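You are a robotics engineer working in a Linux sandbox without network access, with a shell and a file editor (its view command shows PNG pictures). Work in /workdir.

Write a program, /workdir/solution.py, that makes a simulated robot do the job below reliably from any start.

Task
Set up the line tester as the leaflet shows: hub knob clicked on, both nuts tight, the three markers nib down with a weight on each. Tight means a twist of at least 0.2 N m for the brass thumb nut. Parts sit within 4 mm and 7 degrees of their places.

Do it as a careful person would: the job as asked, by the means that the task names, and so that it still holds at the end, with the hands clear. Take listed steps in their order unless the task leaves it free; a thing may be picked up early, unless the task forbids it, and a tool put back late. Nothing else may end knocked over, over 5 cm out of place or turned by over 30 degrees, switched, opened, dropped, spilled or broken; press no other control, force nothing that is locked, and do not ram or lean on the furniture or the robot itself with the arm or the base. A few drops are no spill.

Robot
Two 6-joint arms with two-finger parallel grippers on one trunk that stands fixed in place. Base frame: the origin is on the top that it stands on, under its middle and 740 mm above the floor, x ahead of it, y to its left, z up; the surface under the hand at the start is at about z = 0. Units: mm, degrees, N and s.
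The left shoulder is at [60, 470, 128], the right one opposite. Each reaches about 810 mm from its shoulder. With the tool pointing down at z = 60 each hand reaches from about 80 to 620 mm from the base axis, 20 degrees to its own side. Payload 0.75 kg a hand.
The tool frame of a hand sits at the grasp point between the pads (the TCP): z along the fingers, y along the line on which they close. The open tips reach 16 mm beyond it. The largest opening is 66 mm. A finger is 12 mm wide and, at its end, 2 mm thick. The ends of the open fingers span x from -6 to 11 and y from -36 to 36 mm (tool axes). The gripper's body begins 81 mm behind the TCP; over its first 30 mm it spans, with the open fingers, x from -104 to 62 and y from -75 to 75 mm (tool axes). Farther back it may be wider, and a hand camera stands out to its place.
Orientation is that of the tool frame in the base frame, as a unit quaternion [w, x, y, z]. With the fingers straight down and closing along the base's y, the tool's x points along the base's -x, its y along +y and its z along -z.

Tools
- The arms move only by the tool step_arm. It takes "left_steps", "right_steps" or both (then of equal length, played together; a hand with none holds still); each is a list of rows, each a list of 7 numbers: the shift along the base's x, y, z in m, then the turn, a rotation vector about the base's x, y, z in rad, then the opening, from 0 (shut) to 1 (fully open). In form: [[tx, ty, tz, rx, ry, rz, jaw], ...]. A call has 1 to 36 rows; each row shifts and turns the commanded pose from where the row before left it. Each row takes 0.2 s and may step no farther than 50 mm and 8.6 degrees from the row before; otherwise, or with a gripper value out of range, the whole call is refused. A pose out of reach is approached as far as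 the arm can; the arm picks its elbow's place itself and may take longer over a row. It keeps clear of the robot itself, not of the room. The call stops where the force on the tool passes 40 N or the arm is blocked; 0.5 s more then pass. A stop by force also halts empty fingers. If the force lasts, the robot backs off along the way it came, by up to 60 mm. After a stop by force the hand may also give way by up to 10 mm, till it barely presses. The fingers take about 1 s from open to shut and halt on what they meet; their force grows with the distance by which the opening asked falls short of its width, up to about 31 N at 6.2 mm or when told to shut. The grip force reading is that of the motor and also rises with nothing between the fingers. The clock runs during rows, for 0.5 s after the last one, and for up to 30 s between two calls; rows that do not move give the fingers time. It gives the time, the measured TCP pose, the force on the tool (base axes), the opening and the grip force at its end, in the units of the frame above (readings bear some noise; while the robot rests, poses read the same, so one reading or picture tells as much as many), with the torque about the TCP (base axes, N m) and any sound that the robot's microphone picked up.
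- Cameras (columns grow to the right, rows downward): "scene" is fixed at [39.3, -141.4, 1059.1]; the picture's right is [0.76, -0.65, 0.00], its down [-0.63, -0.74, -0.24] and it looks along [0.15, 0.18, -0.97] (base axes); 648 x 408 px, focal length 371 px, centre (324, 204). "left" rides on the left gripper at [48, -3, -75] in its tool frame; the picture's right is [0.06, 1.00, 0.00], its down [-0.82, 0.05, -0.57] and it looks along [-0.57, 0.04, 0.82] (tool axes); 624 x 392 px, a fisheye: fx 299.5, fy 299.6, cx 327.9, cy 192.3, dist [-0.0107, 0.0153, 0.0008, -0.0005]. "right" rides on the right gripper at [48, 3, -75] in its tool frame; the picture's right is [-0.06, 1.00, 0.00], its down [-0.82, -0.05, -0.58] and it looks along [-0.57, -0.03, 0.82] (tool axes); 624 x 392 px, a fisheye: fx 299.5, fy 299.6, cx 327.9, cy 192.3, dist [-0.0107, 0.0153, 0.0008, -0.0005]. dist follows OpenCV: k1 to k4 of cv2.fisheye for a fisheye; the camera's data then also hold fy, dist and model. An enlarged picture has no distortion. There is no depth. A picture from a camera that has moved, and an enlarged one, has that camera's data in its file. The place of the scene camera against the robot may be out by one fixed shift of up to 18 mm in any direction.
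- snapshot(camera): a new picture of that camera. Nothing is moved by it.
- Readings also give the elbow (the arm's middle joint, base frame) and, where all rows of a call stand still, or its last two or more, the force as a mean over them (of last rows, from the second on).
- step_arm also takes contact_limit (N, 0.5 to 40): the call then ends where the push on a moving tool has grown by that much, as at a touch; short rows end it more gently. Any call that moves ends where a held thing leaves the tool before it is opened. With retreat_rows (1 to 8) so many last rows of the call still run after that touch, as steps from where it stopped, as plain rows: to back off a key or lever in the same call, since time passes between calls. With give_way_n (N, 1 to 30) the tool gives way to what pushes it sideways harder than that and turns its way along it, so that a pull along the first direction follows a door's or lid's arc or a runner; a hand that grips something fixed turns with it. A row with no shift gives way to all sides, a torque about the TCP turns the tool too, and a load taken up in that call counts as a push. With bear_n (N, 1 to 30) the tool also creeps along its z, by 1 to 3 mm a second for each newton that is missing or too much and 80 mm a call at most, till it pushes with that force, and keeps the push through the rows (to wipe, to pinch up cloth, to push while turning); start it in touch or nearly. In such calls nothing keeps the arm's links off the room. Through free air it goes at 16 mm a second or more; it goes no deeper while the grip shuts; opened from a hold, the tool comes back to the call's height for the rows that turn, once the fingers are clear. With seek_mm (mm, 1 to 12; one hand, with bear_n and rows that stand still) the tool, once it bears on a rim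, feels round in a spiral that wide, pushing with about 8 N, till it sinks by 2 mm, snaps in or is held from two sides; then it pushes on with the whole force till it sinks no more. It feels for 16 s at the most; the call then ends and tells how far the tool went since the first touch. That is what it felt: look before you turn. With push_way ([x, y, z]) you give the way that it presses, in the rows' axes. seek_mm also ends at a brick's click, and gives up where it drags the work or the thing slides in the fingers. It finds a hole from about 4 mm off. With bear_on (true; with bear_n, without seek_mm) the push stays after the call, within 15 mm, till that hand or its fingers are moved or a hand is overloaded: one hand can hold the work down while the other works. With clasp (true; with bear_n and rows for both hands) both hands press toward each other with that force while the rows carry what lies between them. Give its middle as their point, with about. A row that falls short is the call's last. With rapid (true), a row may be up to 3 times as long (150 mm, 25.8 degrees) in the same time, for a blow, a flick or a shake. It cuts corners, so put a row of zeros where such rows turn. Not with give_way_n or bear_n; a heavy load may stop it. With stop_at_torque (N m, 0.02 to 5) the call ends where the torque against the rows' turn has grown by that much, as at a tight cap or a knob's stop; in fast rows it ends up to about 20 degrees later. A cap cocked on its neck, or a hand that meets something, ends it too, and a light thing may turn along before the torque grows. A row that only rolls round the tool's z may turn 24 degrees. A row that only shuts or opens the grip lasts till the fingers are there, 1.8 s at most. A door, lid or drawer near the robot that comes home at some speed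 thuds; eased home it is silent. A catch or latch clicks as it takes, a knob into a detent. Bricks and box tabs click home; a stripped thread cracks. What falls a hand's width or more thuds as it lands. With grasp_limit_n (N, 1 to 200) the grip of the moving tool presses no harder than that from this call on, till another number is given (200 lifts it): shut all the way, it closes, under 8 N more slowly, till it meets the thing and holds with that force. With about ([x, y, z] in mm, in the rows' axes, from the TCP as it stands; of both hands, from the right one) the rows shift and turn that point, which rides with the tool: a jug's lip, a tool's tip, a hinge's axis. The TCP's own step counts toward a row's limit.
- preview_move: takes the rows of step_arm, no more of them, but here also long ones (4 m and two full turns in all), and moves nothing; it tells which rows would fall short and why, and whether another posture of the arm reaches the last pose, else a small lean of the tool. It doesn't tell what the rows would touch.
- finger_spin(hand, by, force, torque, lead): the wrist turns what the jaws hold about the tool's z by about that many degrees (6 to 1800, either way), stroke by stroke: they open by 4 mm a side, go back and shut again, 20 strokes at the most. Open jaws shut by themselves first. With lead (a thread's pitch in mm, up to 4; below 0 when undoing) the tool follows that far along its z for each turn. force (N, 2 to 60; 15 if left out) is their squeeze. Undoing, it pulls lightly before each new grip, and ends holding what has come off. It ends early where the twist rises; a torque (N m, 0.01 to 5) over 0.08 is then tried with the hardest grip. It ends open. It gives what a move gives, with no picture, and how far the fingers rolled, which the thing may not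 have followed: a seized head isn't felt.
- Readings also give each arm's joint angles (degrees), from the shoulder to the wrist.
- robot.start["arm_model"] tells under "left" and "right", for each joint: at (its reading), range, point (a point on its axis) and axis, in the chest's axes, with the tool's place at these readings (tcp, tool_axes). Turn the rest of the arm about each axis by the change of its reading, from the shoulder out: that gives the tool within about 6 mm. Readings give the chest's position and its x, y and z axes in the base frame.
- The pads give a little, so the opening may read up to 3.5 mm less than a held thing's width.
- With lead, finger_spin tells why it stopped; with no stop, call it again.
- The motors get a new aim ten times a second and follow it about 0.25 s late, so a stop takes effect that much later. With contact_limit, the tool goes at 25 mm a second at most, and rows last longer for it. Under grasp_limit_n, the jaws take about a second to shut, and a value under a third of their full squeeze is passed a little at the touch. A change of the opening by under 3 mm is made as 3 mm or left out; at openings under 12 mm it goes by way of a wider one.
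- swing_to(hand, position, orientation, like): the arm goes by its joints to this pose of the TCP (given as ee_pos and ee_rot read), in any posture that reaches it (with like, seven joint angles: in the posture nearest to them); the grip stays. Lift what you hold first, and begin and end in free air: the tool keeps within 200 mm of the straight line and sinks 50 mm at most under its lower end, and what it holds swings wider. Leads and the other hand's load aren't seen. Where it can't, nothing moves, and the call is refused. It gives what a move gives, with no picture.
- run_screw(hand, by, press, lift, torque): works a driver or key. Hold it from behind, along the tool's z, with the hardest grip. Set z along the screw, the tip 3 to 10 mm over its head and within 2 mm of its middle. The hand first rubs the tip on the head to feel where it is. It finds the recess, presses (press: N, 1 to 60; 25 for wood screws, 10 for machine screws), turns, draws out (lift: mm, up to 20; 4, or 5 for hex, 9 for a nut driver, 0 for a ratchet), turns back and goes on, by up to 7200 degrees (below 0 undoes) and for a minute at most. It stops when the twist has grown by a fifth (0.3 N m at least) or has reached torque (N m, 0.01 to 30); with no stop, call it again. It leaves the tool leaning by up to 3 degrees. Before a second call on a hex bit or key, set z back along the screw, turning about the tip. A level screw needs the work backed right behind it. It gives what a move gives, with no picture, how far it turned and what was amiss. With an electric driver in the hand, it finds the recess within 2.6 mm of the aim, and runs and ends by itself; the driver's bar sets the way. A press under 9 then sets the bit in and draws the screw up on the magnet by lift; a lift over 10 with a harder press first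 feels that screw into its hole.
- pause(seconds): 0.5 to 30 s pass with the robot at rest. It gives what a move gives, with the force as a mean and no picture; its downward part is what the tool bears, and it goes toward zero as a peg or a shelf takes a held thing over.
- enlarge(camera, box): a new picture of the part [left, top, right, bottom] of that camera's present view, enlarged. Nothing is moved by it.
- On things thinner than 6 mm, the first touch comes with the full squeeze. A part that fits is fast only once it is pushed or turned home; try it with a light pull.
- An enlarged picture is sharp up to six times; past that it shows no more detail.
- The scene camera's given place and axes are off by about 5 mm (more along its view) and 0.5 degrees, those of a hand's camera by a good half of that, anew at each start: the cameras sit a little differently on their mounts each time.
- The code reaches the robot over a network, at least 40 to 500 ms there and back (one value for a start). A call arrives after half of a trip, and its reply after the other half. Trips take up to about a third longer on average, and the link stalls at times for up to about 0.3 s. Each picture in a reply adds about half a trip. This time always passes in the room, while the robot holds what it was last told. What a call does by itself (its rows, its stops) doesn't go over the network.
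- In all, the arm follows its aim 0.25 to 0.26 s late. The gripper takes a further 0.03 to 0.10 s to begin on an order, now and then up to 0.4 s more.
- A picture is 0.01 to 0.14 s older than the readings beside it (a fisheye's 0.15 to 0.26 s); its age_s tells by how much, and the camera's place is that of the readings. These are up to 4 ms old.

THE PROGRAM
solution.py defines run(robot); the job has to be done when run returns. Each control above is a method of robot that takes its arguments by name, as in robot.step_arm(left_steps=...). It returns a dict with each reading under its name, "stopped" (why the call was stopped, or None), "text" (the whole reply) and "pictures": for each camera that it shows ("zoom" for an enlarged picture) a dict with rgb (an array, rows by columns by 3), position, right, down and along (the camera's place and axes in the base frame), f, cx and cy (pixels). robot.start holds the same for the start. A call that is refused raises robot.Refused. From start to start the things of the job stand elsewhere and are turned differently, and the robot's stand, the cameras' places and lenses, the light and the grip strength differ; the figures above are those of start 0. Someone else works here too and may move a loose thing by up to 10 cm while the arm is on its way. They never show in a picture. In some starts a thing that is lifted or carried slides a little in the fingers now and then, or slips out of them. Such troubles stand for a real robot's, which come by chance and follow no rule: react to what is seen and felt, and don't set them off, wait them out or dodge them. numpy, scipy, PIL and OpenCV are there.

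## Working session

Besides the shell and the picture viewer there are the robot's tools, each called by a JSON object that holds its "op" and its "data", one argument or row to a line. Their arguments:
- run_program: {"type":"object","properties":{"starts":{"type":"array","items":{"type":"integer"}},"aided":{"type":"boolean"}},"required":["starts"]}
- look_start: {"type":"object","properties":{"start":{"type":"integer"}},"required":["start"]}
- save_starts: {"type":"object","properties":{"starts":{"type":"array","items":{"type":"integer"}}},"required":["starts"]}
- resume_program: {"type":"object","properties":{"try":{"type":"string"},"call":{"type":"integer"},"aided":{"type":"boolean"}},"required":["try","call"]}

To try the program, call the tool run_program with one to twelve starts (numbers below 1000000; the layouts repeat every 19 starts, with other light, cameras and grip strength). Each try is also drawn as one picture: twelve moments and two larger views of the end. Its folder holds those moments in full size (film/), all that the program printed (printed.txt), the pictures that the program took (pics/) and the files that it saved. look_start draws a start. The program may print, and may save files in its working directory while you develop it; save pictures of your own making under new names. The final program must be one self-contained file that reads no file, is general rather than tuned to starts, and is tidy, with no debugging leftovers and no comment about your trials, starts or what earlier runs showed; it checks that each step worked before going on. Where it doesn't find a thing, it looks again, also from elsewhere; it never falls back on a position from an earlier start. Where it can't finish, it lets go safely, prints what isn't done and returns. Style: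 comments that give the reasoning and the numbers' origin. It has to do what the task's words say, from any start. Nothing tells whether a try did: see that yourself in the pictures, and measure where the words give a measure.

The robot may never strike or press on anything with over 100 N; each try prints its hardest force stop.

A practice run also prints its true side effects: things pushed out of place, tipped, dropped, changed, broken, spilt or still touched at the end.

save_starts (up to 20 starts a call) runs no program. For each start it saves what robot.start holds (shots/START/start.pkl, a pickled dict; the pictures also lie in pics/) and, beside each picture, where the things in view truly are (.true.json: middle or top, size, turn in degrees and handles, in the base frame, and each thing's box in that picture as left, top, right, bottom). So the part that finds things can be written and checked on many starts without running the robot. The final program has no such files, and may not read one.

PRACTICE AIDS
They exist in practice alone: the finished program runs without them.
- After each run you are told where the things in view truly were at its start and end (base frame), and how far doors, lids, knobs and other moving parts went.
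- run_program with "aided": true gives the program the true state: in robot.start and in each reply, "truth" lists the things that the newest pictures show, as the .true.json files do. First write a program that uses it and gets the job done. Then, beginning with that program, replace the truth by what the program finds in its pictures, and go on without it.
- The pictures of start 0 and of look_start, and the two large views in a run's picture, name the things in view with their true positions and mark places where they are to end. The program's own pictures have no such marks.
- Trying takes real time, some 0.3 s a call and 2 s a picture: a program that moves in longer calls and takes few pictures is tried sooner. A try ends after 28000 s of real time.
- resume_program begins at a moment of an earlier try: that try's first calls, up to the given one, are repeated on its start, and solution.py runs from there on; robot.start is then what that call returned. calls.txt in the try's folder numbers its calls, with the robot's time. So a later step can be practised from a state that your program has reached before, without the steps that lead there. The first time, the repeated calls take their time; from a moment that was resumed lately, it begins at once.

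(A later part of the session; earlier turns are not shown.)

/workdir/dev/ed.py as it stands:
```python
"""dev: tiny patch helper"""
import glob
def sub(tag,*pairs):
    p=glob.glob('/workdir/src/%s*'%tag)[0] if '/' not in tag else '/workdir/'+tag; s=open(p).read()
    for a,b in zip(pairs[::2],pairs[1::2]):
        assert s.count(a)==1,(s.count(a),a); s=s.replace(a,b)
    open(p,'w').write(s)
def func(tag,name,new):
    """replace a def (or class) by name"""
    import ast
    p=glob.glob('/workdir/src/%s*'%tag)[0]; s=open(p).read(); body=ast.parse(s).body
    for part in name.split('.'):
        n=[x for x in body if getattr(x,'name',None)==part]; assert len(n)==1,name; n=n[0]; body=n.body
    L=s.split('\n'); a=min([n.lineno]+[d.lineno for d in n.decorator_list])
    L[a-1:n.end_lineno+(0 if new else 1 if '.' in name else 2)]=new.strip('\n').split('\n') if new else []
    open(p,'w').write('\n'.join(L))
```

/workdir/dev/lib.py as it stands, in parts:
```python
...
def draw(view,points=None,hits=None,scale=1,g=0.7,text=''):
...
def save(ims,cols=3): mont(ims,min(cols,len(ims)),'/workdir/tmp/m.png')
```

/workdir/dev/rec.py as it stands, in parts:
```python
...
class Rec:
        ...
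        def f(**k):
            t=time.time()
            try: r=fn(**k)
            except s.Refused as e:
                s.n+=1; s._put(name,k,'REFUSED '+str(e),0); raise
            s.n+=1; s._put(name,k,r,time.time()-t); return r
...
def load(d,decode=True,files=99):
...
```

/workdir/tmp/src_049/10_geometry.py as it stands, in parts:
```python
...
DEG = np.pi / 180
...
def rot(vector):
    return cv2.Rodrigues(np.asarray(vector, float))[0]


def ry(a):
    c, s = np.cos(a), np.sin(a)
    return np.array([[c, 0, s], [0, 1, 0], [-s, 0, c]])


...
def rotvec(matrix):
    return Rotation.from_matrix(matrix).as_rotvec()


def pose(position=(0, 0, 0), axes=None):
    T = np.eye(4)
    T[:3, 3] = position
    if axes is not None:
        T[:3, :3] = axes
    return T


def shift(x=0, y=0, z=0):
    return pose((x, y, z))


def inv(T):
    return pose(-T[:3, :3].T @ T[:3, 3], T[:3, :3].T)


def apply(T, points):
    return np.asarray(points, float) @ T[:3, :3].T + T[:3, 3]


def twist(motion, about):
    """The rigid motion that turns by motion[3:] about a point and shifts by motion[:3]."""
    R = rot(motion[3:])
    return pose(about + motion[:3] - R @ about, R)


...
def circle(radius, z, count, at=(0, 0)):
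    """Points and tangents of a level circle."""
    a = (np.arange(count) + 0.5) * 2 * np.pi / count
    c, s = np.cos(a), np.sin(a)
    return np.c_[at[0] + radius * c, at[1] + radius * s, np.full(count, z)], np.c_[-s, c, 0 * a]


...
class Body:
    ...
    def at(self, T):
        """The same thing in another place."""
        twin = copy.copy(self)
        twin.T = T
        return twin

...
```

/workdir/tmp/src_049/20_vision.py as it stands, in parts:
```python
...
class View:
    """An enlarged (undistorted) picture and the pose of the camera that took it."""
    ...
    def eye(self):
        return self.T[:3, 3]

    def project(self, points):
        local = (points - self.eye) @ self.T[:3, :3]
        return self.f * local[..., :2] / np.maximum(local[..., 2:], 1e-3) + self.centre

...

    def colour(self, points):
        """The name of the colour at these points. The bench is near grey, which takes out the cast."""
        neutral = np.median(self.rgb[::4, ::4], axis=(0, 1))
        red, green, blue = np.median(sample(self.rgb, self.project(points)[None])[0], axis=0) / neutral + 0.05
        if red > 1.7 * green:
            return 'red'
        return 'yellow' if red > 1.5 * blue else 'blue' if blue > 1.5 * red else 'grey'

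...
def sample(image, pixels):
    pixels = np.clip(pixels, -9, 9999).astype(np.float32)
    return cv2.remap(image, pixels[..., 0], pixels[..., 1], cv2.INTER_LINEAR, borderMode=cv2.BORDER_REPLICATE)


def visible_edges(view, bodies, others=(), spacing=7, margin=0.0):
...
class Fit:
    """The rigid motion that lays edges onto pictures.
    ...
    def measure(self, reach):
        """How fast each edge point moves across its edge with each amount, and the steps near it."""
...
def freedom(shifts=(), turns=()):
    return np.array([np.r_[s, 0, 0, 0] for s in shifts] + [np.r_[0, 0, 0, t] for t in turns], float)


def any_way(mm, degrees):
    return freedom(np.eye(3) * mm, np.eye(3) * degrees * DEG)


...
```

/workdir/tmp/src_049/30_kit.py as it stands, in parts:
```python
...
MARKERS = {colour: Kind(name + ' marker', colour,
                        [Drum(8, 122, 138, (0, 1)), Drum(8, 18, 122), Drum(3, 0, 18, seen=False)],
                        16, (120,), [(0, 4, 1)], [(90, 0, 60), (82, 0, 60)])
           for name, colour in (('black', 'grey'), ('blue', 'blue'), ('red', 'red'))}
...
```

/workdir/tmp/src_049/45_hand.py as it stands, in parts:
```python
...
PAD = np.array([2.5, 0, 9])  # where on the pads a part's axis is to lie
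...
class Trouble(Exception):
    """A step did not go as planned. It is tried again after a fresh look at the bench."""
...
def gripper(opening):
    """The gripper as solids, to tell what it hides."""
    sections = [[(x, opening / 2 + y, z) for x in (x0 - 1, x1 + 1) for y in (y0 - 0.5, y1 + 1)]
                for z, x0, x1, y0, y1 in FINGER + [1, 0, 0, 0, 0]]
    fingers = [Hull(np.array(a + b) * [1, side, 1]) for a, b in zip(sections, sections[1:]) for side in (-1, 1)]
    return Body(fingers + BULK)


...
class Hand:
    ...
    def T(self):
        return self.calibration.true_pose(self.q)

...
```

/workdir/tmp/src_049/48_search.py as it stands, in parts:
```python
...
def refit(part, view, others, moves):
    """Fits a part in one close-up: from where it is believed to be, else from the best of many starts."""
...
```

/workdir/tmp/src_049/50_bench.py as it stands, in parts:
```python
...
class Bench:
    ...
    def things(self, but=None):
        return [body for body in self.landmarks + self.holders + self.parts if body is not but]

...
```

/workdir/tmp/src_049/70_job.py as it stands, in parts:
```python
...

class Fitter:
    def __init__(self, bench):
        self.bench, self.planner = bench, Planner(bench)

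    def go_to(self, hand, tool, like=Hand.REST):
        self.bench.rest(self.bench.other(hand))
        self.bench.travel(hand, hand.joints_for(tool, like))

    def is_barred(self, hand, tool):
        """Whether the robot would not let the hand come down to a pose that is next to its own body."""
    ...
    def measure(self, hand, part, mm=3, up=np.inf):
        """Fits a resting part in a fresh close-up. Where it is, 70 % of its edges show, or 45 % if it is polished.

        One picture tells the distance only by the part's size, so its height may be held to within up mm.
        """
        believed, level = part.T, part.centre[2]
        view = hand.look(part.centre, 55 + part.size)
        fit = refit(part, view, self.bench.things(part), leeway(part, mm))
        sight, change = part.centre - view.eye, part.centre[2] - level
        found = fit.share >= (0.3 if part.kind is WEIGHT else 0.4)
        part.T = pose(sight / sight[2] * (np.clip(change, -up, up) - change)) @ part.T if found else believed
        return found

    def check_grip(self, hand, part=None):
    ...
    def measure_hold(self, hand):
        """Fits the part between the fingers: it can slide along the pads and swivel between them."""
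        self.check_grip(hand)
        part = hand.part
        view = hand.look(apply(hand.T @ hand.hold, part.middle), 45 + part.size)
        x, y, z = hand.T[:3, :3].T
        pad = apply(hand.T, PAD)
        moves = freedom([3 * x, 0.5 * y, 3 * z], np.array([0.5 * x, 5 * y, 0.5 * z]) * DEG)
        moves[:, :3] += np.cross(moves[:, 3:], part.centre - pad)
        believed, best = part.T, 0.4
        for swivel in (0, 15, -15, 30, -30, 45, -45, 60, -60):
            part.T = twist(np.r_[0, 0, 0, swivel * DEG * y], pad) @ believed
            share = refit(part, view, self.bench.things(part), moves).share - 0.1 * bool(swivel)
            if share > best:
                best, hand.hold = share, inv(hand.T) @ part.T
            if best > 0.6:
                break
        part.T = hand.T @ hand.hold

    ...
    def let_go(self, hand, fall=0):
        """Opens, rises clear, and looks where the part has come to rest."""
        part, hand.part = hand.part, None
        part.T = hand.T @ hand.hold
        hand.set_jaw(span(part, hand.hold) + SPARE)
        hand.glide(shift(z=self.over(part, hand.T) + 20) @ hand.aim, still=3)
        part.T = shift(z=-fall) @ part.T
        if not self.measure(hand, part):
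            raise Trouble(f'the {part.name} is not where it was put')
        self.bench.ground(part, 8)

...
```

```bash
cd /workdir; sed -n 245,270p src/45_hand.py; grep -n "given_mount" src/45_hand.py | head -3; grep -n "def holds" -A22 src/60_plan.py; grep -n "^PAD\|^TIP\|^AHEAD" src/*.py
cat > dev/swivel.py <<'E'
"""offline: the marker's hold in the pictures of a plain run"""
import sys,json,os
from lib import *
from PIL import Image
def pics(run):
    d='/workdir/runs/'+run
    calls=[int(l.split()[0]) for l in open(d+'/calls.txt') if l.split()[3] in('enlarge','snapshot')]
    fs=sorted(glob.glob(d+'/pics/*.json'),key=lambda f:int(os.path.basename(f).split('_')[0])); fs=[f for f in fs if int(os.path.basename(f).split('_')[0])>0]
    return dict(zip(calls,fs))
def pic(f):
    j=json.load(open(f)); j['rgb']=np.array(Image.open(f[:-5]+'.png').convert('RGB')); return j
MOUNT=pose((48,-3,-75),rot(rotvec(np.c_[[0.06,1,0],[-.82,.05,-.57],[-.57,.04,.82]])))
if __name__=='__main__':
    m=pics(sys.argv[1]); ims=[]
    for c in map(int,sys.argv[2:]):
        v=View(pic(m[c])); v.T=MOUNT; body=gripper(14).at(np.eye(4))
        fit=Fit([(v,*visible_edges(v,[body]))],any_way(3,.5),PAD,7); v.T=inv(fit.motion)@v.T; v.screens=[body]
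        print(c,'fingers',fit.share,fit.count)
        base=pose(PAD,ry(np.pi))@shift(z=-120); res=[]
        for sw in range(-35,36,5):
            part=MARKERS['blue'].at(twist(np.r_[0,0,0,sw*DEG*Y],PAD)@base)
            moves=freedom([3*X,1*Y,3*Z],np.array([.5*X,5*Y,.5*Z])*DEG); moves[:,:3]+=np.cross(moves[:,3:],part.centre-PAD)
            fit=refit(part,v,[],moves); a=np.arctan2(-part.T[0,2],-part.T[2,2])/DEG
            print('   start %d -> %.1f share %.2f count %d ev %.1f'%(sw,a,fit.share,fit.count,fit.evidence),apply(part.T,138*Z)); res.append((fit.share,fit,part,a))
        _,fit,part,a=max(res,key=lambda r:r[0])
        ims.append(draw(v,visible_edges(v,[part],spacing=5,margin=.7)[0],scale=2,text='%d %.0f'%(c,a))[380:900,420:840])
    save(ims,5)
E
time dev/py dev/swivel.py 051_start80 583 587 590 603 618
```

```text
    def find_own_fingers(self):
        """The camera sits some mm off its given place; the fingertips' outline tells where."""
        sights = []
        for opening in (20, OPEN):
            self.set_jaw(opening)
            view = self.look(apply(self.T, 10 * Z), 52)
            view.T = self.given_mount
            near, far = (np.array([x, self.width / 2 - 0.16, 15.6]) for x in (8.5, -1.5))
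            outer = near + 1.7 * Y
            outline = [(near, far), (near, outer), (far, far + (-7.2, 2, -20)), (outer, outer + (3.3, 10.5, -20))]
            edges = [line(a * (1, side, 1), b * (1, side, 1), 1.2) for a, b in outline for side in (-1, 1)]
            sights.append((view, *map(np.vstack, zip(*edges))))
        fits = []
        for offset in itertools.product((-2.5, 0, 2.5), (-2.5, 0, 2.5), (-2, 2)):
            start = pose(self.given_mount[:3, :3] @ offset)
            fit = Fit([(v, apply(start, p), t) for v, p, t in sights], any_way(3, 0.1), self.given_mount[:3, 3], 7)
            fits.append((fit.share, fit.motion @ start))
        share, motion = max(fits, key=lambda entry: entry[0])
        if share > 0.7:
            self.mount = inv(motion) @ self.given_mount
        return share > 0.7


LINK = Body([Drum(55, -40, 340, seen=False)])
83:        self.mount = self.given_mount = inv(self.kinematics.forward(self.q)) @ View(picture).T
233:        q = self.kinematics.inverse(view.T @ inv(self.given_mount), self.q)
251:            view.T = self.given_mount
12:def holds(kind):
13-    """Poses of a part in the tool's frame: its axis crosses the pads, at every 10 degrees from straight above on.
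14-
15-    A small part that lies where its sides are out of reach can still be had by its ends; the
16-    fingertips then go past its hole, to 2.5 mm from its far side.
17-    """
18-    spins = (90, -90) if kind is BRIDGE else (0,)
19-    deep = np.r_[PAD[:2], TIP[2] + 2.5 - kind.width / 2]
20-    endwise = [pose(deep, rot(side * 90 * DEG * X)) @ pose(-kind.middle) for side in (-1, 1) if kind.size < 40]
21-    return [pose(PAD * (Z if kind is NUT and not pitch else 1), ry((180 + pitch) * DEG) @ rz(spin * DEG))
22-            @ shift(z=-grip) for pitch in range(0, 360, 10) for grip in kind.grips for spin in spins] + endwise
23-
24-
25-def suits(hand, kind, hold):
26-    """Whether a part can be mounted in a hold.
27-
28-    A nut is spun about the tool's z. A weight must find its marker by sight alone, so the camera
29-    has to look down within 46 degrees.
30-    """
31-    return hold is holds(NUT)[0] if kind is NUT else kind is not WEIGHT or (inv(hold) @ hand.mount)[2, 2] < -0.69
32-
33-
34-def rim_grip(side, pitch=0):
src/45_hand.py:16:PAD = np.array([2.5, 0, 9])  # where on the pads a part's axis is to lie
src/45_hand.py:17:TIP = np.array([3.3, 0, 15.8])  # the end of the shut fingers
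src/45_hand.py:18:AHEAD = np.array([0, -0.36, 1])  # in a hand camera's axes, the middle of the band that the fingers leave free
583 fingers 0.0 0.0
   start -35 -> -35.8 share 0.57 count 64 ev 8.0 [ 12.34  -2.53 -11.41]
   start -30 -> -23.1 share 0.51 count 54 ev 3.5 [ 11.68  -3.13 -11.07]
   start -25 -> -25.3 share 0.65 count 42 ev 8.6 [ 5.37 -2.69 -3.81]
   start -20 -> -12.0 share 0.82 count 79 ev 30.0 [ 5.69 -2.82 -4.27]
   start -15 -> -12.0 share 0.82 count 79 ev 29.9 [ 5.74 -2.83 -4.38]
   start -10 -> -12.0 share 0.82 count 79 ev 29.9 [ 5.77 -2.84 -4.43]
   start -5 -> -12.0 share 0.82 count 79 ev 30.0 [ 5.73 -2.83 -4.34]
   start 0 -> -12.0 share 0.82 count 82 ev 31.0 [ 5.75 -2.84 -4.39]
   start 5 -> -8.0 share 0.45 count 99 ev 0.3 [  4.15  -2.27 -11.54]
   start 10 -> -0.6 share 0.31 count 114 ev -15.0 [ 1.28 -2.64 -9.03]
   start 15 -> 16.8 share 0.13 count 131 ev -41.1 [-1.62  0.24 -9.09]
   start 20 -> 21.2 share 0.15 count 139 ev -41.5 [-2.77  0.38 -7.98]
   start 25 -> 26.0 share 0.13 count 150 ev -47.3 [-2.45  0.93 -9.37]
   start 30 -> 26.3 share 0.17 count 152 ev -42.6 [-0.07  0.97 -5.65]
   start 35 -> 36.4 share 0.11 count 172 ev -57.2 [-5.13  0.95 -7.72]
587 fingers 0.0 0.0
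   start -35 -> -35.7 share 0.47 count 52 ev 1.2 [ 12.88  -2.28 -11.98]
   start -30 -> -25.2 share 0.72 count 50 ev 13.7 [ 5.15 -2.64 -3.3 ]
   start -25 -> -16.5 share 0.60 count 72 ev 11.7 [ 7.79 -3.12 -6.35]
   start -20 -> -11.3 share 0.62 count 80 ev 13.8 [ 5.56 -2.83 -4.13]
   start -15 -> -11.3 share 0.63 count 80 ev 14.8 [ 5.56 -2.81 -4.11]
   start -10 -> -10.3 share 0.67 count 82 ev 18.6 [ 4.79 -2.68 -3.04]
   start -5 -> -11.3 share 0.62 count 80 ev 14.1 [ 5.56 -2.82 -4.13]
   start 0 -> -11.3 share 0.63 count 80 ev 14.8 [ 5.57 -2.81 -4.13]
   start 5 -> 6.5 share 0.42 count 113 ev -3.0 [-2.45 -2.62  4.64]
   start 10 -> 7.1 share 0.40 count 128 ev -6.2 [  5.43  -0.44 -13.96]
   start 15 -> 7.9 share 0.35 count 142 ev -12.9 [  5.9   -0.78 -14.96]
   start 20 -> 12.1 share 0.36 count 129 ev -10.4 [-3.56 -2.23 -3.92]
   start 25 -> 17.4 share 0.31 count 135 ev -18.5 [-4.57 -2.58 -3.37]
   start 30 -> 29.0 share 0.29 count 162 ev -25.1 [-4.77 -3.26 -5.23]
   start 35 -> 32.9 share 0.22 count 177 ev -39.8 [-4.88 -2.07 -5.15]
590 fingers 0.0 0.0
   start -35 -> -27.2 share 0.58 count 38 ev 5.1 [ 4.85 -2.7  -2.62]
   start -30 -> -23.1 share 0.51 count 56 ev 3.6 [ 11.76  -3.02 -11.24]
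   start -25 -> -21.6 share 0.46 count 61 ev 1.4 [ 4.58 -2.63 -2.35]
   start -20 -> -12.0 share 0.76 count 80 ev 25.4 [ 5.52 -2.81 -3.95]
   start -15 -> -13.0 share 0.70 count 83 ev 21.8 [  8.58  -2.92 -10.52]
   start -10 -> -12.0 share 0.79 count 80 ev 28.1 [ 5.49 -2.81 -3.87]
   start -5 -> -12.2 share 0.76 count 87 ev 27.3 [ 6.45 -2.9  -5.95]
   start 0 -> -12.1 share 0.73 count 80 ev 23.0 [ 6.07 -2.92 -5.1 ]
   start 5 -> -10.8 share 0.51 count 95 ev 6.2 [ 3.77 -1.92 -9.26]
   start 10 -> 9.2 share 0.24 count 129 ev -26.0 [-1.23 -0.72 -9.44]
   start 15 -> 6.4 share 0.24 count 134 ev -27.6 [  2.54  -1.05 -13.08]
   start 20 -> 22.9 share 0.19 count 144 ev -36.9 [-6.73 -1.34 -3.96]
   start 25 -> 25.3 share 0.22 count 149 ev -34.3 [-6.58 -1.32 -4.3 ]
   start 30 -> 29.8 share 0.17 count 160 ev -44.9 [-6.   -1.19 -5.16]
   start 35 -> 31.3 share 0.16 count 160 ev -46.1 [-6.45 -1.43 -5.06]
603 fingers 0.0 0.0
   start -35 -> -35.7 share 0.45 count 56 ev 0.2 [ 12.68  -2.46 -12.3 ]
   start -30 -> -25.6 share 0.71 count 43 ev 11.7 [ 3.89 -2.69 -2.  ]
   start -25 -> -14.3 share 0.52 count 76 ev 5.6 [ 7.81 -2.52 -7.93]
   start -20 -> -10.9 share 0.78 count 84 ev 28.1 [ 5.39 -2.99 -4.77]
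   start -15 -> -10.9 share 0.77 count 84 ev 28.0 [ 5.42 -2.99 -4.82]
   start -10 -> -10.9 share 0.77 count 84 ev 28.0 [ 5.38 -2.98 -4.75]
   start -5 -> -10.9 share 0.74 count 90 ev 26.7 [ 5.37 -2.98 -4.76]
   start 0 -> -10.9 share 0.75 count 87 ev 26.4 [ 5.46 -3.02 -4.91]
   start 5 -> -10.2 share 0.58 count 99 ev 13.3 [  5.28  -2.57 -13.79]
   start 10 -> 3.4 share 0.27 count 119 ev -20.7 [-1.96 -1.54 -7.5 ]
   start 15 -> 10.8 share 0.26 count 128 ev -23.7 [-4.77 -1.61 -4.64]
   start 20 -> 22.8 share 0.22 count 160 ev -35.5 [-6.21 -2.35 -5.35]
   start 25 -> 26.3 share 0.20 count 149 ev -36.0 [-8.03 -2.14 -2.22]
   start 30 -> 34.4 share 0.23 count 168 ev -36.6 [-11.97  -2.     4.82]
   start 35 -> 34.1 share 0.24 count 160 ev -33.5 [-11.75  -1.88   4.42]
618 fingers 0.0 0.0
   start -35 -> -33.2 share 0.21 count 68 ev -15.9 [11.92 -0.62 -6.39]
   start -30 -> -25.4 share 0.66 count 54 ev 12.0 [ 2.62 -2.5  -0.85]
   start -25 -> -13.2 share 0.58 count 77 ev 10.7 [ 7.14 -3.31 -7.72]
   start -20 -> -9.8 share 0.81 count 85 ev 31.6 [ 4.89 -2.95 -5.01]
   start -15 -> -9.8 share 0.81 count 87 ev 32.3 [ 4.9  -2.95 -5.03]
   start -10 -> -9.8 share 0.81 count 87 ev 32.4 [ 4.9  -2.95 -5.02]
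   start -5 -> -9.8 share 0.82 count 87 ev 32.7 [ 4.89 -2.94 -5.  ]
   start 0 -> -9.8 share 0.81 count 87 ev 32.1 [ 4.92 -2.95 -5.06]
   start 5 -> -8.3 share 0.50 count 94 ev 4.8 [ 0.82 -1.93 -7.17]
   start 10 -> -5.7 share 0.37 count 106 ev -7.4 [  2.03  -2.36 -11.36]
   start 15 -> 3.7 share 0.29 count 119 ev -17.9 [-3.57 -1.4  -5.79]
   start 20 -> 23.0 share 0.23 count 155 ev -33.0 [-7.22 -1.95 -4.89]
   start 25 -> 25.9 share 0.22 count 159 ev -36.2 [-9.35 -1.94 -1.11]
   start 30 -> 22.9 share 0.24 count 155 ev -31.4 [-7.18 -3.01 -1.92]
   start 35 -> 40.3 share 0.17 count 152 ev -41.8 [-8.66 -0.86 -3.1 ]
real	0m12.444s
user	0m11.365s
sys	0m0.677s
```

View /workdir/tmp/m.png

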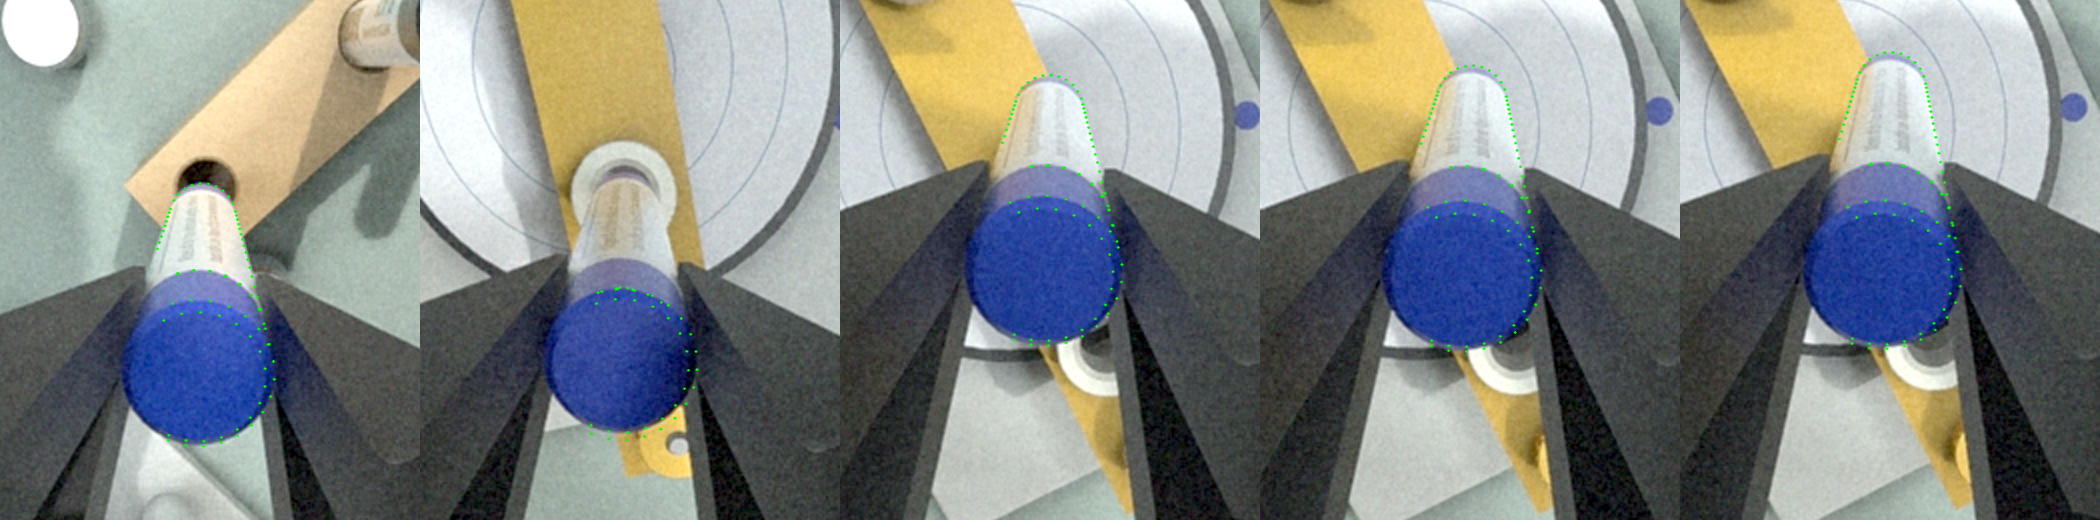

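```bash
cd /workdir
cat > dev/swivel2.py <<'E'
from swivel import *
import pickle
runs=sorted(os.path.basename(d) for p in sys.argv[2:] for d in glob.glob('/workdir/runs/%s_*'%p))
out=[]
for run in runs:
    m=pics(run); cs=sorted(m); last=cs[-1]; line_=[]
    for c in cs:
        j=json.load(open(m[c]))
        if c>0.45*last and 345<j['f']<520 and j['position'][2]<500 and j['position'][2]>200: line_.append('%d:%d/%d'%(c,j['f'],j['position'][2]))
    print(run,' '.join(line_))
E
dev/py dev/swivel2.py x 051 050
```

```text
050_start72 539:489/228 563:468/236 577:510/231 592:471/226 610:452/269 617:382/295 621:383/339 631:454/298 634:475/277 640:389/299 644:386/340 654:489/309 658:442/265 663:370/287 666:372/334 675:443/292 687:488/296 688:423/296 711:483/308 712:481/308 737:483/299 738:449/299
050_start73 564:500/232 587:490/230 611:495/227 625:462/271 630:389/295 634:390/335 646:467/296 650:484/277 655:396/298 659:395/341 671:493/308 675:468/272 680:389/295 683:390/341 693:469/301 708:499/295 709:429/295 730:495/302 731:445/302 753:503/295 754:461/295
050_start75 503:488/227 596:506/215 612:516/224 708:463/228 719:497/219 733:462/226 742:503/224 756:466/232 764:505/224 769:457/271 774:386/297 778:388/332 790:469/295 794:482/277 799:395/300 803:393/331 813:482/296 817:441/264 822:373/288 825:377/334 836:448/293 847:495/295 848:423/295 869:507/302 870:487/302 895:495/294 896:425/294
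050_start82 451:500/225 552:504/219 665:471/215 673:514/210 687:485/227 720:468/216 733:450/266 738:377/290 742:376/335 751:454/297 754:470/271 759:385/294 763:383/336 773:466/299 777:457/269 782:381/292 785:383/335 797:455/295 810:475/288 811:406/288 836:475/302 837:456/302 861:477/296 862:437/296
051_start77 503:491/228 624:488/219 645:491/223 659:503/279 664:421/302 668:420/337 678:502/301 682:508/278 688:419/301 693:416/333 704:495/297 708:501/276 713:418/299 717:416/340 727:495/301 742:488/304 767:503/299 790:482/302
051_start78 529:503/220 656:512/210 673:491/233 715:486/211 738:493/232 755:469/266 760:386/291 763:385/336 776:467/296 779:472/266 784:384/288 788:382/337 802:463/293 806:466/271 812:380/294 816:381/342 826:465/301 839:468/299 840:450/299 861:471/296 862:470/296 907:469/281 908:440/281
051_start80 803:450/297 940:461/292 941:453/292 965:456/298
051_start81 537:502/231 562:503/213 586:510/224 601:482/269 606:397/291 609:397/337 621:487/302 624:488/267 630:398/290 635:395/340 645:473/304 649:473/269 655:389/292 658:389/336 667:478/300 679:487/296 680:451/296 701:483/306 702:480/306 729:489/282 730:451/282
```

```bash
cd /workdir; cat > dev/swivel2.py <<'E'
"""offline: marker holds and let-go pictures of plain runs"""
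from swivel import *
runs=sorted(os.path.basename(d) for p in sys.argv[1:] for d in glob.glob('/workdir/runs/%s_*'%p))
def view(f,w=14):
    v=View(pic(f)); v.T=shift(y=2.5)@MOUNT; v.screens=[gripper(w).at(np.eye(4))]; return v
def tryit(v,kind,T,sw):
    part=kind.at(T); moves=freedom([3*X,1.5*Y,3*Z],np.array([.5*X,5*Y,.5*Z])*DEG); moves[:,:3]+=np.cross(moves[:,3:],part.centre-PAD)
    part.T=twist(np.r_[0,0,0,sw*DEG*Y],PAD)@T
    fit=refit(part,v,[],moves); return fit,part,np.arctan2(-part.T[0,2],-part.T[2,2])/DEG
for run in runs:
    m=pics(run); cs=sorted(m); L=[]
    for c in cs:
        j=json.load(open(m[c]))
        if c>0.45*cs[-1] and 345<j['f']<530 and 280<j['position'][2]<350: L.append((c,j['f'],j['position'][2]))
    tr=[(a[0],b[0],c[0]) for a,b,c in zip(L,L[1:],L[2:]) if b[0]-a[0]<7 and a[2]<310 and b[2]>325 and a[1]<430 and c[0]-b[0]<30]
    if run=='051_start80': tr=[(583,587,630)]
    print(run,len(tr))
    for colour,(a,b,c) in zip(('blue','red','grey'),tr):
        kind=MARKERS[colour]; base=pose(PAD,ry(np.pi))@shift(z=-120); v=view(m[a])
        fit,part,s0=max((tryit(v,kind,base,sw) for sw in (-20,-10,0,10)),key=lambda r:r[0].evidence)
        v=view(m[b]); res=[tryit(v,kind,part.T,sw) for sw in (0,-15)]
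        v=view(m[c],32); p=kind.at(res[0][1].T@shift(z=-50)); f2=refit(p,v,[],any_way(3,1.5))
        top=apply(p.T,circle(4,138,8)[0]); rgb=np.median(sample(v.rgb,v.project(top)[None])[0],axis=0)/np.median(v.rgb[::4,::4],axis=(0,1))
        print('  %d %-4s %5.1f %.2f/%d |'%(a,colour,s0,fit.share,fit.count),' '.join('%5.1f %.2f/%d'%(s,f.share,f.count) for f,_,s in res),'| go %d %.2f/%d'%(c,f2.share,f2.count),v.colour(top),rgb,flush=True)
E
(timeout 150 dev/py dev/swivel2.py 051 050 049 048 > tmp/s1.txt 2>&1 &  timeout 150 dev/py dev/swivel2.py 043 042 041 038 > tmp/s2.txt 2>&1; wait); cat tmp/s1.txt tmp/s2.txt
```

```text
048_start68 3
  626 blue -23.6 0.94/49 | -23.1 0.95/42 -33.2 0.94/43 | go 640 0.79/53 blue [0.36 0.43 1.11]
  650 red  -22.2 0.81/43 | -21.6 0.74/43 -39.7 0.79/79 | go 665 0.28/70 yellow [1.33 1.14 0.79]
  675 grey -18.0 0.82/72 | -18.3 0.73/69 -34.8 0.71/41 | go 690 0.56/82 grey [0.21 0.22 0.24]
048_start69 3
  600 blue -21.0 0.90/75 | -22.2 0.96/46 -33.5 0.97/53 | go 616 0.89/56 blue [0.57 0.63 1.37]
  625 red  -34.4 0.92/47 | -31.6 0.64/73 -41.8 0.70/89 | go 638 0.83/56 red [1.18 0.46 0.58]
  648 grey -20.3 0.80/75 | -20.5 0.73/75 -34.1 0.82/46 | go 661 0.64/74 grey [0.36 0.36 0.41]
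048_start79 3
  638 blue -21.4 0.88/70 | -21.9 0.95/48 -33.0 0.95/51 | go 656 0.71/56 blue [0.23 0.34 0.97]
  666 red  -32.3 0.92/47 | -39.4 0.80/91 -39.4 0.80/91 | go 684 0.81/86 red [1.34 0.4  0.46]
  694 grey -19.4 0.83/75 | -19.6 0.75/74 -33.9 0.81/45 | go 708 0.86/69 grey [0.47 0.5  0.59]
048_start95 3
  578 blue -21.4 0.94/67 | -22.2 0.95/43 -32.6 0.92/69 | go 591 0.89/56 blue [0.44 0.53 1.24]
  600 red  -30.1 0.88/51 | -30.2 0.82/52 -39.2 0.78/82 | go 617 0.82/54 red [1.13 0.42 0.53]
  628 grey -19.1 0.76/70 | -19.2 0.69/73 -35.4 0.43/73 | go 642 0.67/75 grey [0.14 0.16 0.19]
049_start102 3
  600 blue -12.6 0.78/84 | -13.0 0.72/82 -26.7 0.76/38 | go 615 0.72/90 blue [0.12 0.31 1.1 ]
  625 red  -19.8 0.84/79 | -20.0 0.81/73 -34.6 0.70/51 | go 639 0.70/72 red [1.25 0.21 0.19]
  649 grey  -2.5 0.78/100 |  -2.8 0.70/98  -8.2 0.66/89 | go 661 0.64/106 grey [0.14 0.16 0.18]
049_start66 3
  683 blue -12.0 0.84/81 | -12.7 0.77/78 -27.8 0.68/38 | go 697 0.76/89 blue [0.16 0.27 0.87]
  706 red  -20.4 0.86/60 | -20.4 0.91/62 -36.8 0.81/37 | go 724 0.83/77 red [0.68 0.17 0.16]
  733 grey -12.4 0.86/79 | -13.3 0.74/76 -30.5 0.65/51 | go 746 0.72/91 grey [0.21 0.22 0.25]
049_start71 3
  561 blue -24.2 0.97/47 | -24.5 0.98/45 -32.8 0.96/50 | go 576 0.97/65 blue [0.42 0.49 1.13]
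  586 red  -21.6 0.80/67 | -29.0 0.77/42 -39.9 0.80/72 | go 601 0.95/52 red [1.33 0.42 0.47]
  611 grey -20.7 0.92/64 | -20.4 0.87/64 -34.1 0.89/38 | go 629 0.84/79 grey [0.38 0.39 0.43]
049_start84 2
  669 blue -19.6 0.86/79 | -19.6 0.81/76 -34.0 0.77/49 | go 687 0.77/66 red [1.13 0.17 0.16]
  696 red   -2.0 0.83/109 |  -1.9 0.77/108  -8.4 0.64/97 | go 710 0.70/99 grey [0.16 0.17 0.2 ]
050_start72 3
  617 blue -11.6 0.82/88 | -10.8 0.72/89 -25.6 0.62/42 | go 631 0.62/90 blue [0.09 0.21 0.8 ]
  640 red  -20.3 0.92/71 | -21.3 0.94/54 -32.1 0.91/49 | go 654 0.80/69 red [0.67 0.14 0.16]
  663 grey  -1.5 0.82/110 |  -1.4 0.67/104  -1.4 0.67/103 | go 675 0.65/104 grey [0.16 0.16 0.19]
050_start73 3
  630 blue -11.4 0.84/85 | -11.2 0.82/85 -25.8 0.78/52 | go 646 0.75/91 blue [0.18 0.35 1.15]
  655 red  -19.1 0.89/74 | -19.2 0.85/74 -32.5 0.87/42 | go 671 0.82/76 red [0.72 0.14 0.14]
  680 grey -11.4 0.86/86 | -11.3 0.78/86 -25.4 0.70/36 | go 693 0.76/86 grey [0.27 0.29 0.34]
050_start75 3
  774 blue -11.9 0.77/81 | -12.2 0.71/81 -27.5 0.59/42 | go 790 0.66/90 blue [0.18 0.35 1.14]
  799 red  -21.0 0.83/74 | -21.1 0.76/74 -30.8 0.66/41 | go 813 0.70/72 red [1.28 0.21 0.2 ]
  822 grey  -1.8 0.80/99 |  -2.0 0.66/97  -3.5 0.64/98 | go 836 0.66/107 grey [0.15 0.15 0.18]
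050_start82 3
  738 blue -12.4 0.87/92 | -12.8 0.73/90 -24.0 0.77/60 | go 751 0.73/86 blue [0.11 0.25 0.95]
  759 red  -19.4 0.88/79 | -19.5 0.87/74 -22.0 0.88/41 | go 773 0.73/72 red [1.06 0.17 0.15]
  782 grey -11.9 0.80/88 | -11.6 0.76/88 -24.0 0.72/43 | go 797 0.78/86 grey [0.32 0.31 0.35]
051_start77 3
  664 blue -24.6 0.98/40 | -24.6 0.97/40 -33.7 0.97/40 | go 678 0.96/52 blue [0.41 0.48 1.11]
  688 red  -23.2 0.86/50 | -23.1 0.75/39 -40.3 0.80/76 | go 704 0.30/67 yellow [1.55 1.13 0.52]
  713 grey -21.6 0.73/62 | -21.6 0.83/62 -34.6 0.73/42 | go 727 0.95/51 grey [0.56 0.55 0.61]
051_start78 3
  760 blue -21.0 0.97/53 | -21.0 0.95/50 -32.0 0.97/53 | go 776 0.96/66 blue [0.45 0.53 1.32]
  784 red  -32.9 0.60/79 | -40.0 0.77/90 -40.0 0.80/91 | go 802 0.80/91 red [1.25 0.47 0.58]
  812 grey -19.9 0.81/73 | -21.4 0.85/68 -23.9 0.77/46 | go 826 0.73/66 grey [0.24 0.25 0.27]
051_start80 1
  583 blue -12.0 0.82/76 | -11.3 0.59/76 -24.4 0.57/62 | go 630 0.31/105 grey [0.9  0.85 1.  ]
051_start81 3
  606 blue -20.5 0.94/68 | -21.4 0.96/45 -34.0 0.75/70 | go 621 0.93/50 blue [0.54 0.59 1.45]
  630 red  -33.8 0.66/76 | -38.9 0.75/83 -41.3 0.74/86 | go 645 0.84/86 red [1.37 0.4  0.43]
  655 grey -18.9 0.86/78 | -19.0 0.85/80 -23.9 0.88/43 | go 667 0.75/73 grey [0.38 0.37 0.42]
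038_start49 3
  720 blue -20.8 0.95/51 | -21.1 0.94/46 -32.6 0.86/73 | go 734 0.91/53 blue [0.4  0.49 1.26]
  743 red  -29.7 0.86/73 | -29.8 0.72/51 -41.0 0.76/87 | go 761 0.90/45 red [1.35 0.45 0.5 ]
  770 grey -18.1 0.86/76 | -18.1 0.71/72 -33.9 0.67/43 | go 784 0.72/73 grey [0.15 0.15 0.17]
038_start50 3
  596 blue -19.3 0.97/53 | -19.7 0.95/51 -33.5 0.81/77 | go 612 0.84/72 blue [0.62 0.65 1.53]
  620 red   -8.3 0.38/81 |  -7.7 0.45/78 -25.8 0.55/61 | go 639 0.35/99 red [1.32 0.42 0.46]
  649 grey -19.8 0.92/74 | -20.2 0.92/53 -31.5 0.87/52 | go 667 0.99/48 grey [0.45 0.44 0.5 ]
038_start52 3
  570 blue -20.3 0.96/54 | -20.5 0.93/48 -33.4 0.68/78 | go 585 0.87/67 blue [0.35 0.45 1.32]
  594 red  -36.1 0.58/83 | -39.1 0.75/87 -41.3 0.74/91 | go 611 0.85/82 red [1.38 0.47 0.54]
  620 grey -20.4 0.84/68 | -21.6 0.81/65 -33.5 0.59/71 | go 634 0.97/47 grey [0.55 0.55 0.63]
038_start53 3
  630 blue -12.3 0.79/91 | -11.2 0.68/90 -26.3 0.67/50 | go 643 0.69/81 blue [0.19 0.28 0.9 ]
  652 red  -21.5 0.85/74 | -21.6 0.84/74 -23.8 0.96/42 | go 666 0.78/73 red [0.84 0.31 0.34]
  676 grey  -2.9 0.75/109 |  -1.8 0.77/108  -7.6 0.65/101 | go 688 0.67/104 grey [0.2  0.19 0.22]
041_start54 3
  1400 blue -11.8 0.84/90 | -11.6 0.76/86 -27.5 0.72/41 | go 1413 0.75/90 blue [0.11 0.22 0.81]
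  1421 red  -20.8 0.85/67 | -20.6 0.85/67 -35.4 0.62/72 | go 1438 0.85/73 red [0.82 0.34 0.39]
  1448 grey -11.6 0.80/84 | -11.5 0.70/84 -26.8 0.65/40 | go 1462 0.74/87 grey [0.27 0.27 0.31]
041_start55 3
  700 blue -12.1 0.91/91 | -11.4 0.82/91 -23.6 0.77/62 | go 715 0.78/84 blue [0.2  0.3  0.92]
  724 red  -20.7 0.95/64 | -21.2 0.95/48 -30.7 0.95/46 | go 741 0.95/64 red [0.84 0.33 0.36]
  752 grey  -0.4 0.79/102 |   0.6 0.69/105  -2.2 0.76/101 | go 764 0.70/102 grey [0.18 0.18 0.2 ]
041_start56 3
  580 blue -11.9 0.89/86 | -10.8 0.74/86 -27.7 0.67/40 | go 596 0.74/89 blue [0.18 0.29 0.9 ]
  605 red  -20.5 0.91/66 | -20.6 0.90/67 -36.4 0.70/50 | go 619 0.75/80 red [1.19 0.19 0.18]
  628 grey  -1.6 0.84/100 |  -1.9 0.84/103  -3.3 0.73/101 | go 645 0.70/104 grey [0.18 0.18 0.21]
041_start58 3
  584 blue -21.4 0.94/54 | -21.5 0.98/48 -34.6 0.79/67 | go 601 0.98/54 blue [0.65 0.69 1.63]
  609 red  -33.0 0.67/77 | -38.8 0.83/85 -40.9 0.72/87 | go 625 0.84/85 red [1.37 0.51 0.6 ]
  635 grey -19.4 0.90/76 | -19.3 0.90/77 -23.2 0.91/42 | go 649 0.85/72 grey [0.62 0.59 0.65]
042_start59 3
  622 blue -20.6 0.95/57 | -21.0 0.93/52 -32.4 0.92/53 | go 635 0.86/51 blue [0.42 0.51 1.19]
  644 red  -15.6 0.57/83 | -19.7 0.61/54 -38.4 0.57/89 | go 659 0.63/72 yellow [1.61 1.19 0.55]
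  669 grey -19.8 0.78/78 | -21.4 0.82/57 -33.7 0.76/53 | go 686 0.73/45 grey [0.43 0.44 0.5 ]
042_start60 3
  619 blue -20.8 0.97/53 | -21.0 0.94/48 -31.1 0.95/49 | go 633 0.84/64 blue [0.36 0.45 1.23]
  643 red  -33.1 0.67/82 | -39.2 0.79/90 -39.2 0.80/90 | go 659 0.80/85 red [1.29 0.48 0.58]
  668 grey -19.2 0.80/78 | -19.3 0.75/77 -33.4 0.44/77 | go 681 0.72/73 grey [0.32 0.34 0.38]
042_start61 3
  597 blue -11.4 0.84/83 | -10.8 0.72/80 -26.7 0.71/36 | go 610 0.72/89 blue [0.32 0.41 1.08]
  619 red  -22.2 0.93/64 | -23.1 0.96/40 -32.5 0.94/63 | go 634 0.98/49 red [1.36 0.55 0.59]
  644 grey -11.6 0.77/83 | -11.0 0.82/83 -25.7 0.78/47 | go 662 0.76/87 grey [0.38 0.36 0.41]
042_start62 3
  724 blue -23.3 0.85/66 | -24.6 0.97/49 -30.6 0.98/47 | go 741 0.79/73 blue [0.67 0.7  1.48]
  751 red  -20.9 0.80/70 | -27.4 0.77/46 -30.1 0.79/71 | go 769 0.94/54 red [1.33 0.52 0.64]
  779 grey -18.9 0.88/81 | -19.0 0.85/76 -25.5 0.84/63 | go 791 0.79/77 grey [0.34 0.35 0.4 ]
043_start67 3
  597 blue -20.7 0.96/68 | -21.1 0.96/48 -31.1 0.97/51 | go 611 0.89/66 blue [0.36 0.43 1.1 ]
  620 red  -34.7 0.74/81 | -39.4 0.79/87 -39.4 0.80/87 | go 634 0.87/89 red [1.31 0.39 0.44]
  643 grey -19.5 0.88/80 | -19.3 0.88/75 -35.2 0.45/78 | go 658 0.69/76 grey [0.23 0.23 0.26]
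043_start70 3
  537 blue -23.8 0.89/67 | -24.1 0.97/46 -35.7 0.97/47 | go 550 0.94/53 blue [0.36 0.43 1.12]
  560 red  -22.5 0.88/48 | -23.2 0.82/46 -38.6 0.87/80 | go 574 0.92/74 red [1.37 0.43 0.47]
  584 grey -20.8 0.89/72 | -21.0 0.80/72 -30.3 0.90/38 | go 597 0.81/79 grey [0.24 0.25 0.29]
043_start76 3
  652 blue -20.4 0.98/52 | -20.7 0.97/49 -32.7 0.80/76 | go 664 0.94/68 blue [0.54 0.58 1.5 ]
  672 red  -18.9 0.62/75 | -18.7 0.55/61 -38.9 0.81/90 | go 687 0.47/86 yellow [1.54 1.21 0.61]
  697 grey -19.9 0.92/70 | -20.0 0.73/70 -32.7 0.84/45 | go 709 0.80/74 grey [0.31 0.3  0.35]
043_start83 2
  709 blue -19.7 0.78/80 | -19.7 0.69/77 -24.1 0.75/44 | go 724 0.63/76 red [1.12 0.18 0.16]
  733 red   -2.7 0.80/97 |  -2.8 0.72/99  -8.7 0.61/92 | go 747 0.65/100 grey [0.16 0.17 0.19]
```

```bash
cd /workdir; grep -i "Trouble.*marker" runs/*/printed.txt | cut -c1-160 | sort | uniq -c; cat dev/tail.py; cat dev/resume.py; ls runs/02*/ck_1[12].pkl; cat dev/dropcard.py | head -50
```

```text
      1 runs/018_start12/printed.txt:Trouble: the black marker does not sit in its place.
      1 runs/018_start12/printed.txt:Trouble: the blue marker does not sit in its place.
      1 runs/018_start3/printed.txt:Trouble: the black marker does not sit in its place.
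      1 runs/018_start3/printed.txt:Trouble: the blue marker does not sit in its place.
      1 runs/019_start28/printed.txt:Trouble: the red marker does not sit in its place.
"""resume at the end of a finished run: review rounds, then forced straightening"""
import sys; sys.path.insert(0,'/workdir/dev')
import instr, lib
def run(robot):
    def begin(s):
        if s.steps: return
        B=s.bench; B.look_for_tester()
        for y,c in zip(lib.HOLES,('blue','red','grey')): B.dots[y,c]+=1
        s.steps=s.leaflet()
        for st in s.steps:
            st.part=st.kind.at(s.seat(st)); st.part.mounted=True; B.parts.append(st.part)
        B.scene_views(lib.NEAR); B.follow_plate(); B.look_round(lib.NEAR)
    robot.start['pictures']={c:robot.snapshot(camera=c)['pictures'][c] for c in ('left','right')}
    robot.start.setdefault('arm_model',lib.pickle.load(open('/workdir/shots/0/start.pkl','rb'))['arm_model'])
    rb=instr.install(robot); lib.Job.begin=begin
    job=lib.Job(rb); job.work()
    instr.log('FORCED'); lib.LEANS=(0,0,0,0,4); job.work(); job.free_hands()
import sys; sys.path.insert(0,'/workdir/dev')
import instr, lib
def run(robot):
    rb=instr.install(robot); job=instr.restore('/workdir/runs/CK.pkl')
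    for h in job.bench.hands: h.read(robot.start)
    lib.Job.__init__=lambda s,r: s.__dict__.update(job.__dict__); lib.Job.begin=lambda s: None; lib.run(rb)
runs/020_start21/ck_11.pkl
runs/020_start21/ck_12.pkl
runs/020_start23/ck_11.pkl
runs/020_start23/ck_12.pkl
runs/020_start32/ck_11.pkl
runs/020_start32/ck_12.pkl
runs/020_start36/ck_11.pkl
runs/020_start36/ck_12.pkl
runs/023_start26/ck_11.pkl
runs/023_start26/ck_12.pkl
runs/023_start30/ck_11.pkl
runs/023_start30/ck_12.pkl
runs/023_start33/ck_11.pkl
runs/023_start33/ck_12.pkl
runs/023_start37/ck_11.pkl
runs/023_start37/ck_12.pkl
runs/027_start22/ck_11.pkl
runs/027_start22/ck_12.pkl
runs/027_start27/ck_11.pkl
runs/027_start27/ck_12.pkl
runs/027_start31/ck_11.pkl
runs/027_start31/ck_12.pkl
runs/027_start34/ck_11.pkl
runs/027_start34/ck_12.pkl
"""practice: let the card go on its way, and see the job recover (first three steps only)"""
import sys; sys.path.insert(0,'/workdir/dev')
import instr, lib, numpy as np
def run(robot):
    rb=instr.install(robot); rng=np.random.default_rng(int(abs(robot.start['left_ee_pos'][0]*10)))
    shares=list(rng.permutation([rng.uniform(0,.45),rng.uniform(.45,1)])); put=lib.Fitter.put_card; leaf=lib.Job.leaflet
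    def put_card(s,hand,seat):
        if not shares: return put(s,hand,seat)
        share=shares.pop(); tool=s.planner.card_place(hand,seat,hand.hold,[hand.part],2)[1]
        way,_=s.bench.route(hand,hand.joints_for(lib.shift(z=25)@tool,hand.LEVEL)); hand.follow(way[:1+int(share*len(way))],2)
        instr.log('DROP',share,instr.f((lib.inv(s.bench.frame)@hand.T@hand.hold)[:3,3]))
        hand.set_jaw(25); hand.part.T,hand.part=hand.T@hand.hold,None; raise lib.Trouble('practice drop')
    lib.Fitter.put_card=put_card; lib.Job.leaflet=lambda s: leaf(s)[:3]; lib.ATTEMPTS=5
    n=[0]; instr.wrap(lib.Job,'recover',lambda r,b,s,st:(n.__setitem__(0,n[0]+1),instr.checkpoint(s,'r%d'%n[0])))
    lib.run(rb)
```

```bash
cd /workdir; cat > tmp/e1.py <<'E'
from ed import *
sub('70','''        """Fits the part between the fingers: it can slide along the pads and swivel between them."""
''','''        """Fits the part between the fingers: it can slide along the pads and swivel between them.

        Edges that a swivel would hide count as missed, or any marker could pass for one seen end on.
        """
''',
'''        believed, best = part.T, 0.4
''','''        believed, best, fits = part.T, 0.4, []
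''',
'''            share = refit(part, view, self.bench.things(part), moves).share - 0.1 * bool(swivel)
''','''            fits.append(refit(part, view, self.bench.things(part), moves))
            share = fits[-1].hits.sum() / max(fits[-1].count, fits[0].count, 1) - 0.1 * bool(swivel)
''',
'''        One picture tells the distance only by the part's size, so its height may be held to within up mm.
''','''        One picture tells the distance only by the part's size, so its height may be held to within up mm.
        Returns the picture, or None if the part is not there.
''',
'''if found else believed
        return found
''','''if found else believed
        return view if found else None
''',
'''        if not self.measure(hand, part):
            raise Trouble(f'the {part.name} is not where it was put')
''','''        view = self.measure(hand, part)
        if not view or part.kind in MARKERS.values() and not shows_cap(view, part):
            raise Trouble(f'the {part.name} is not where it was put')
''',
'''class Fitter:
''','''def shows_cap(view, marker):
    """End on, a marker is a mere circle, like its bush. But its cap has its colour, and is darker than the bench."""
    cap = apply(marker.T, circle(3, marker.height - 4, 8)[0])
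    return view.colour(cap) == marker.colour and view.shade(cap).min() < 0.75


class Fitter:
''')
sub('20','''    def colour(self, points):
        """The name of the colour at these points. The bench is near grey, which takes out the cast."""
        neutral = np.median(self.rgb[::4, ::4], axis=(0, 1))
        red, green, blue = np.median(sample(self.rgb, self.project(points)[None])[0], axis=0) / neutral + 0.05
''','''    def shade(self, points):
        """Red, green and blue at these points, as shares of the near grey bench's, which takes out the cast."""
        neutral = np.median(self.rgb[::4, ::4], axis=(0, 1))
        return np.median(sample(self.rgb, self.project(points)[None])[0], axis=0) / neutral

    def colour(self, points):
        red, green, blue = self.shade(points) + 0.05
''')
E
dev/py tmp/e1.py; diff -r src tmp/src_049 | head -70; grep -n "self.measure(" src/*.py
```

```text
diff -r src/20_vision.py tmp/src_049/20_vision.py
60,64d59
<     def shade(self, points):
<         """Red, green and blue at these points, as shares of the near grey bench's, which takes out the cast."""
<         neutral = np.median(self.rgb[::4, ::4], axis=(0, 1))
<         return np.median(sample(self.rgb, self.project(points)[None])[0], axis=0) / neutral
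< 
66c61,63
<         red, green, blue = self.shade(points) + 0.05
---
>         """The name of the colour at these points. The bench is near grey, which takes out the cast."""
>         neutral = np.median(self.rgb[::4, ::4], axis=(0, 1))
>         red, green, blue = np.median(sample(self.rgb, self.project(points)[None])[0], axis=0) / neutral + 0.05
diff -r src/70_job.py tmp/src_049/70_job.py
12,17d11
< def shows_cap(view, marker):
<     """End on, a marker is a mere circle, like its bush. But its cap has its colour, and is darker than the bench."""
<     cap = apply(marker.T, circle(3, marker.height - 4, 8)[0])
<     return view.colour(cap) == marker.colour and view.shade(cap).min() < 0.75
< 
< 
57d50
<         Returns the picture, or None if the part is not there.
65c58
<         return view if found else None
---
>         return found
74,77c67
<         """Fits the part between the fingers: it can slide along the pads and swivel between them.
< 
<         Edges that a swivel would hide count as missed, or any marker could pass for one seen end on.
<         """
---
>         """Fits the part between the fingers: it can slide along the pads and swivel between them."""
85c75
<         believed, best, fits = part.T, 0.4, []
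---
>         believed, best = part.T, 0.4
88,89c78
<             fits.append(refit(part, view, self.bench.things(part), moves))
<             share = fits[-1].hits.sum() / max(fits[-1].count, fits[0].count, 1) - 0.1 * bool(swivel)
---
>             share = refit(part, view, self.bench.things(part), moves).share - 0.1 * bool(swivel)
224,225c213
<         view = self.measure(hand, part)
<         if not view or part.kind in MARKERS.values() and not shows_cap(view, part):
---
>         if not self.measure(hand, part):
src/20_vision.py:125:            rates, offsets, sure = self.measure(int(2.5 * blur) + 2)
src/70_job.py:104:        if not self.measure(hand, part, up=3 if self.bench.locate(hand) else 7):
src/70_job.py:191:        self.measure(hand, host, 1.5)
src/70_job.py:224:        view = self.measure(hand, part)
src/70_job.py:261:            if not self.measure(hand, knob):
src/70_job.py:272:        self.measure(hand, nut, 1.5, up=1)
src/70_job.py:326:        if not self.measure(hand, card):
src/70_job.py:404:        if not self.measure(watcher, card):
```

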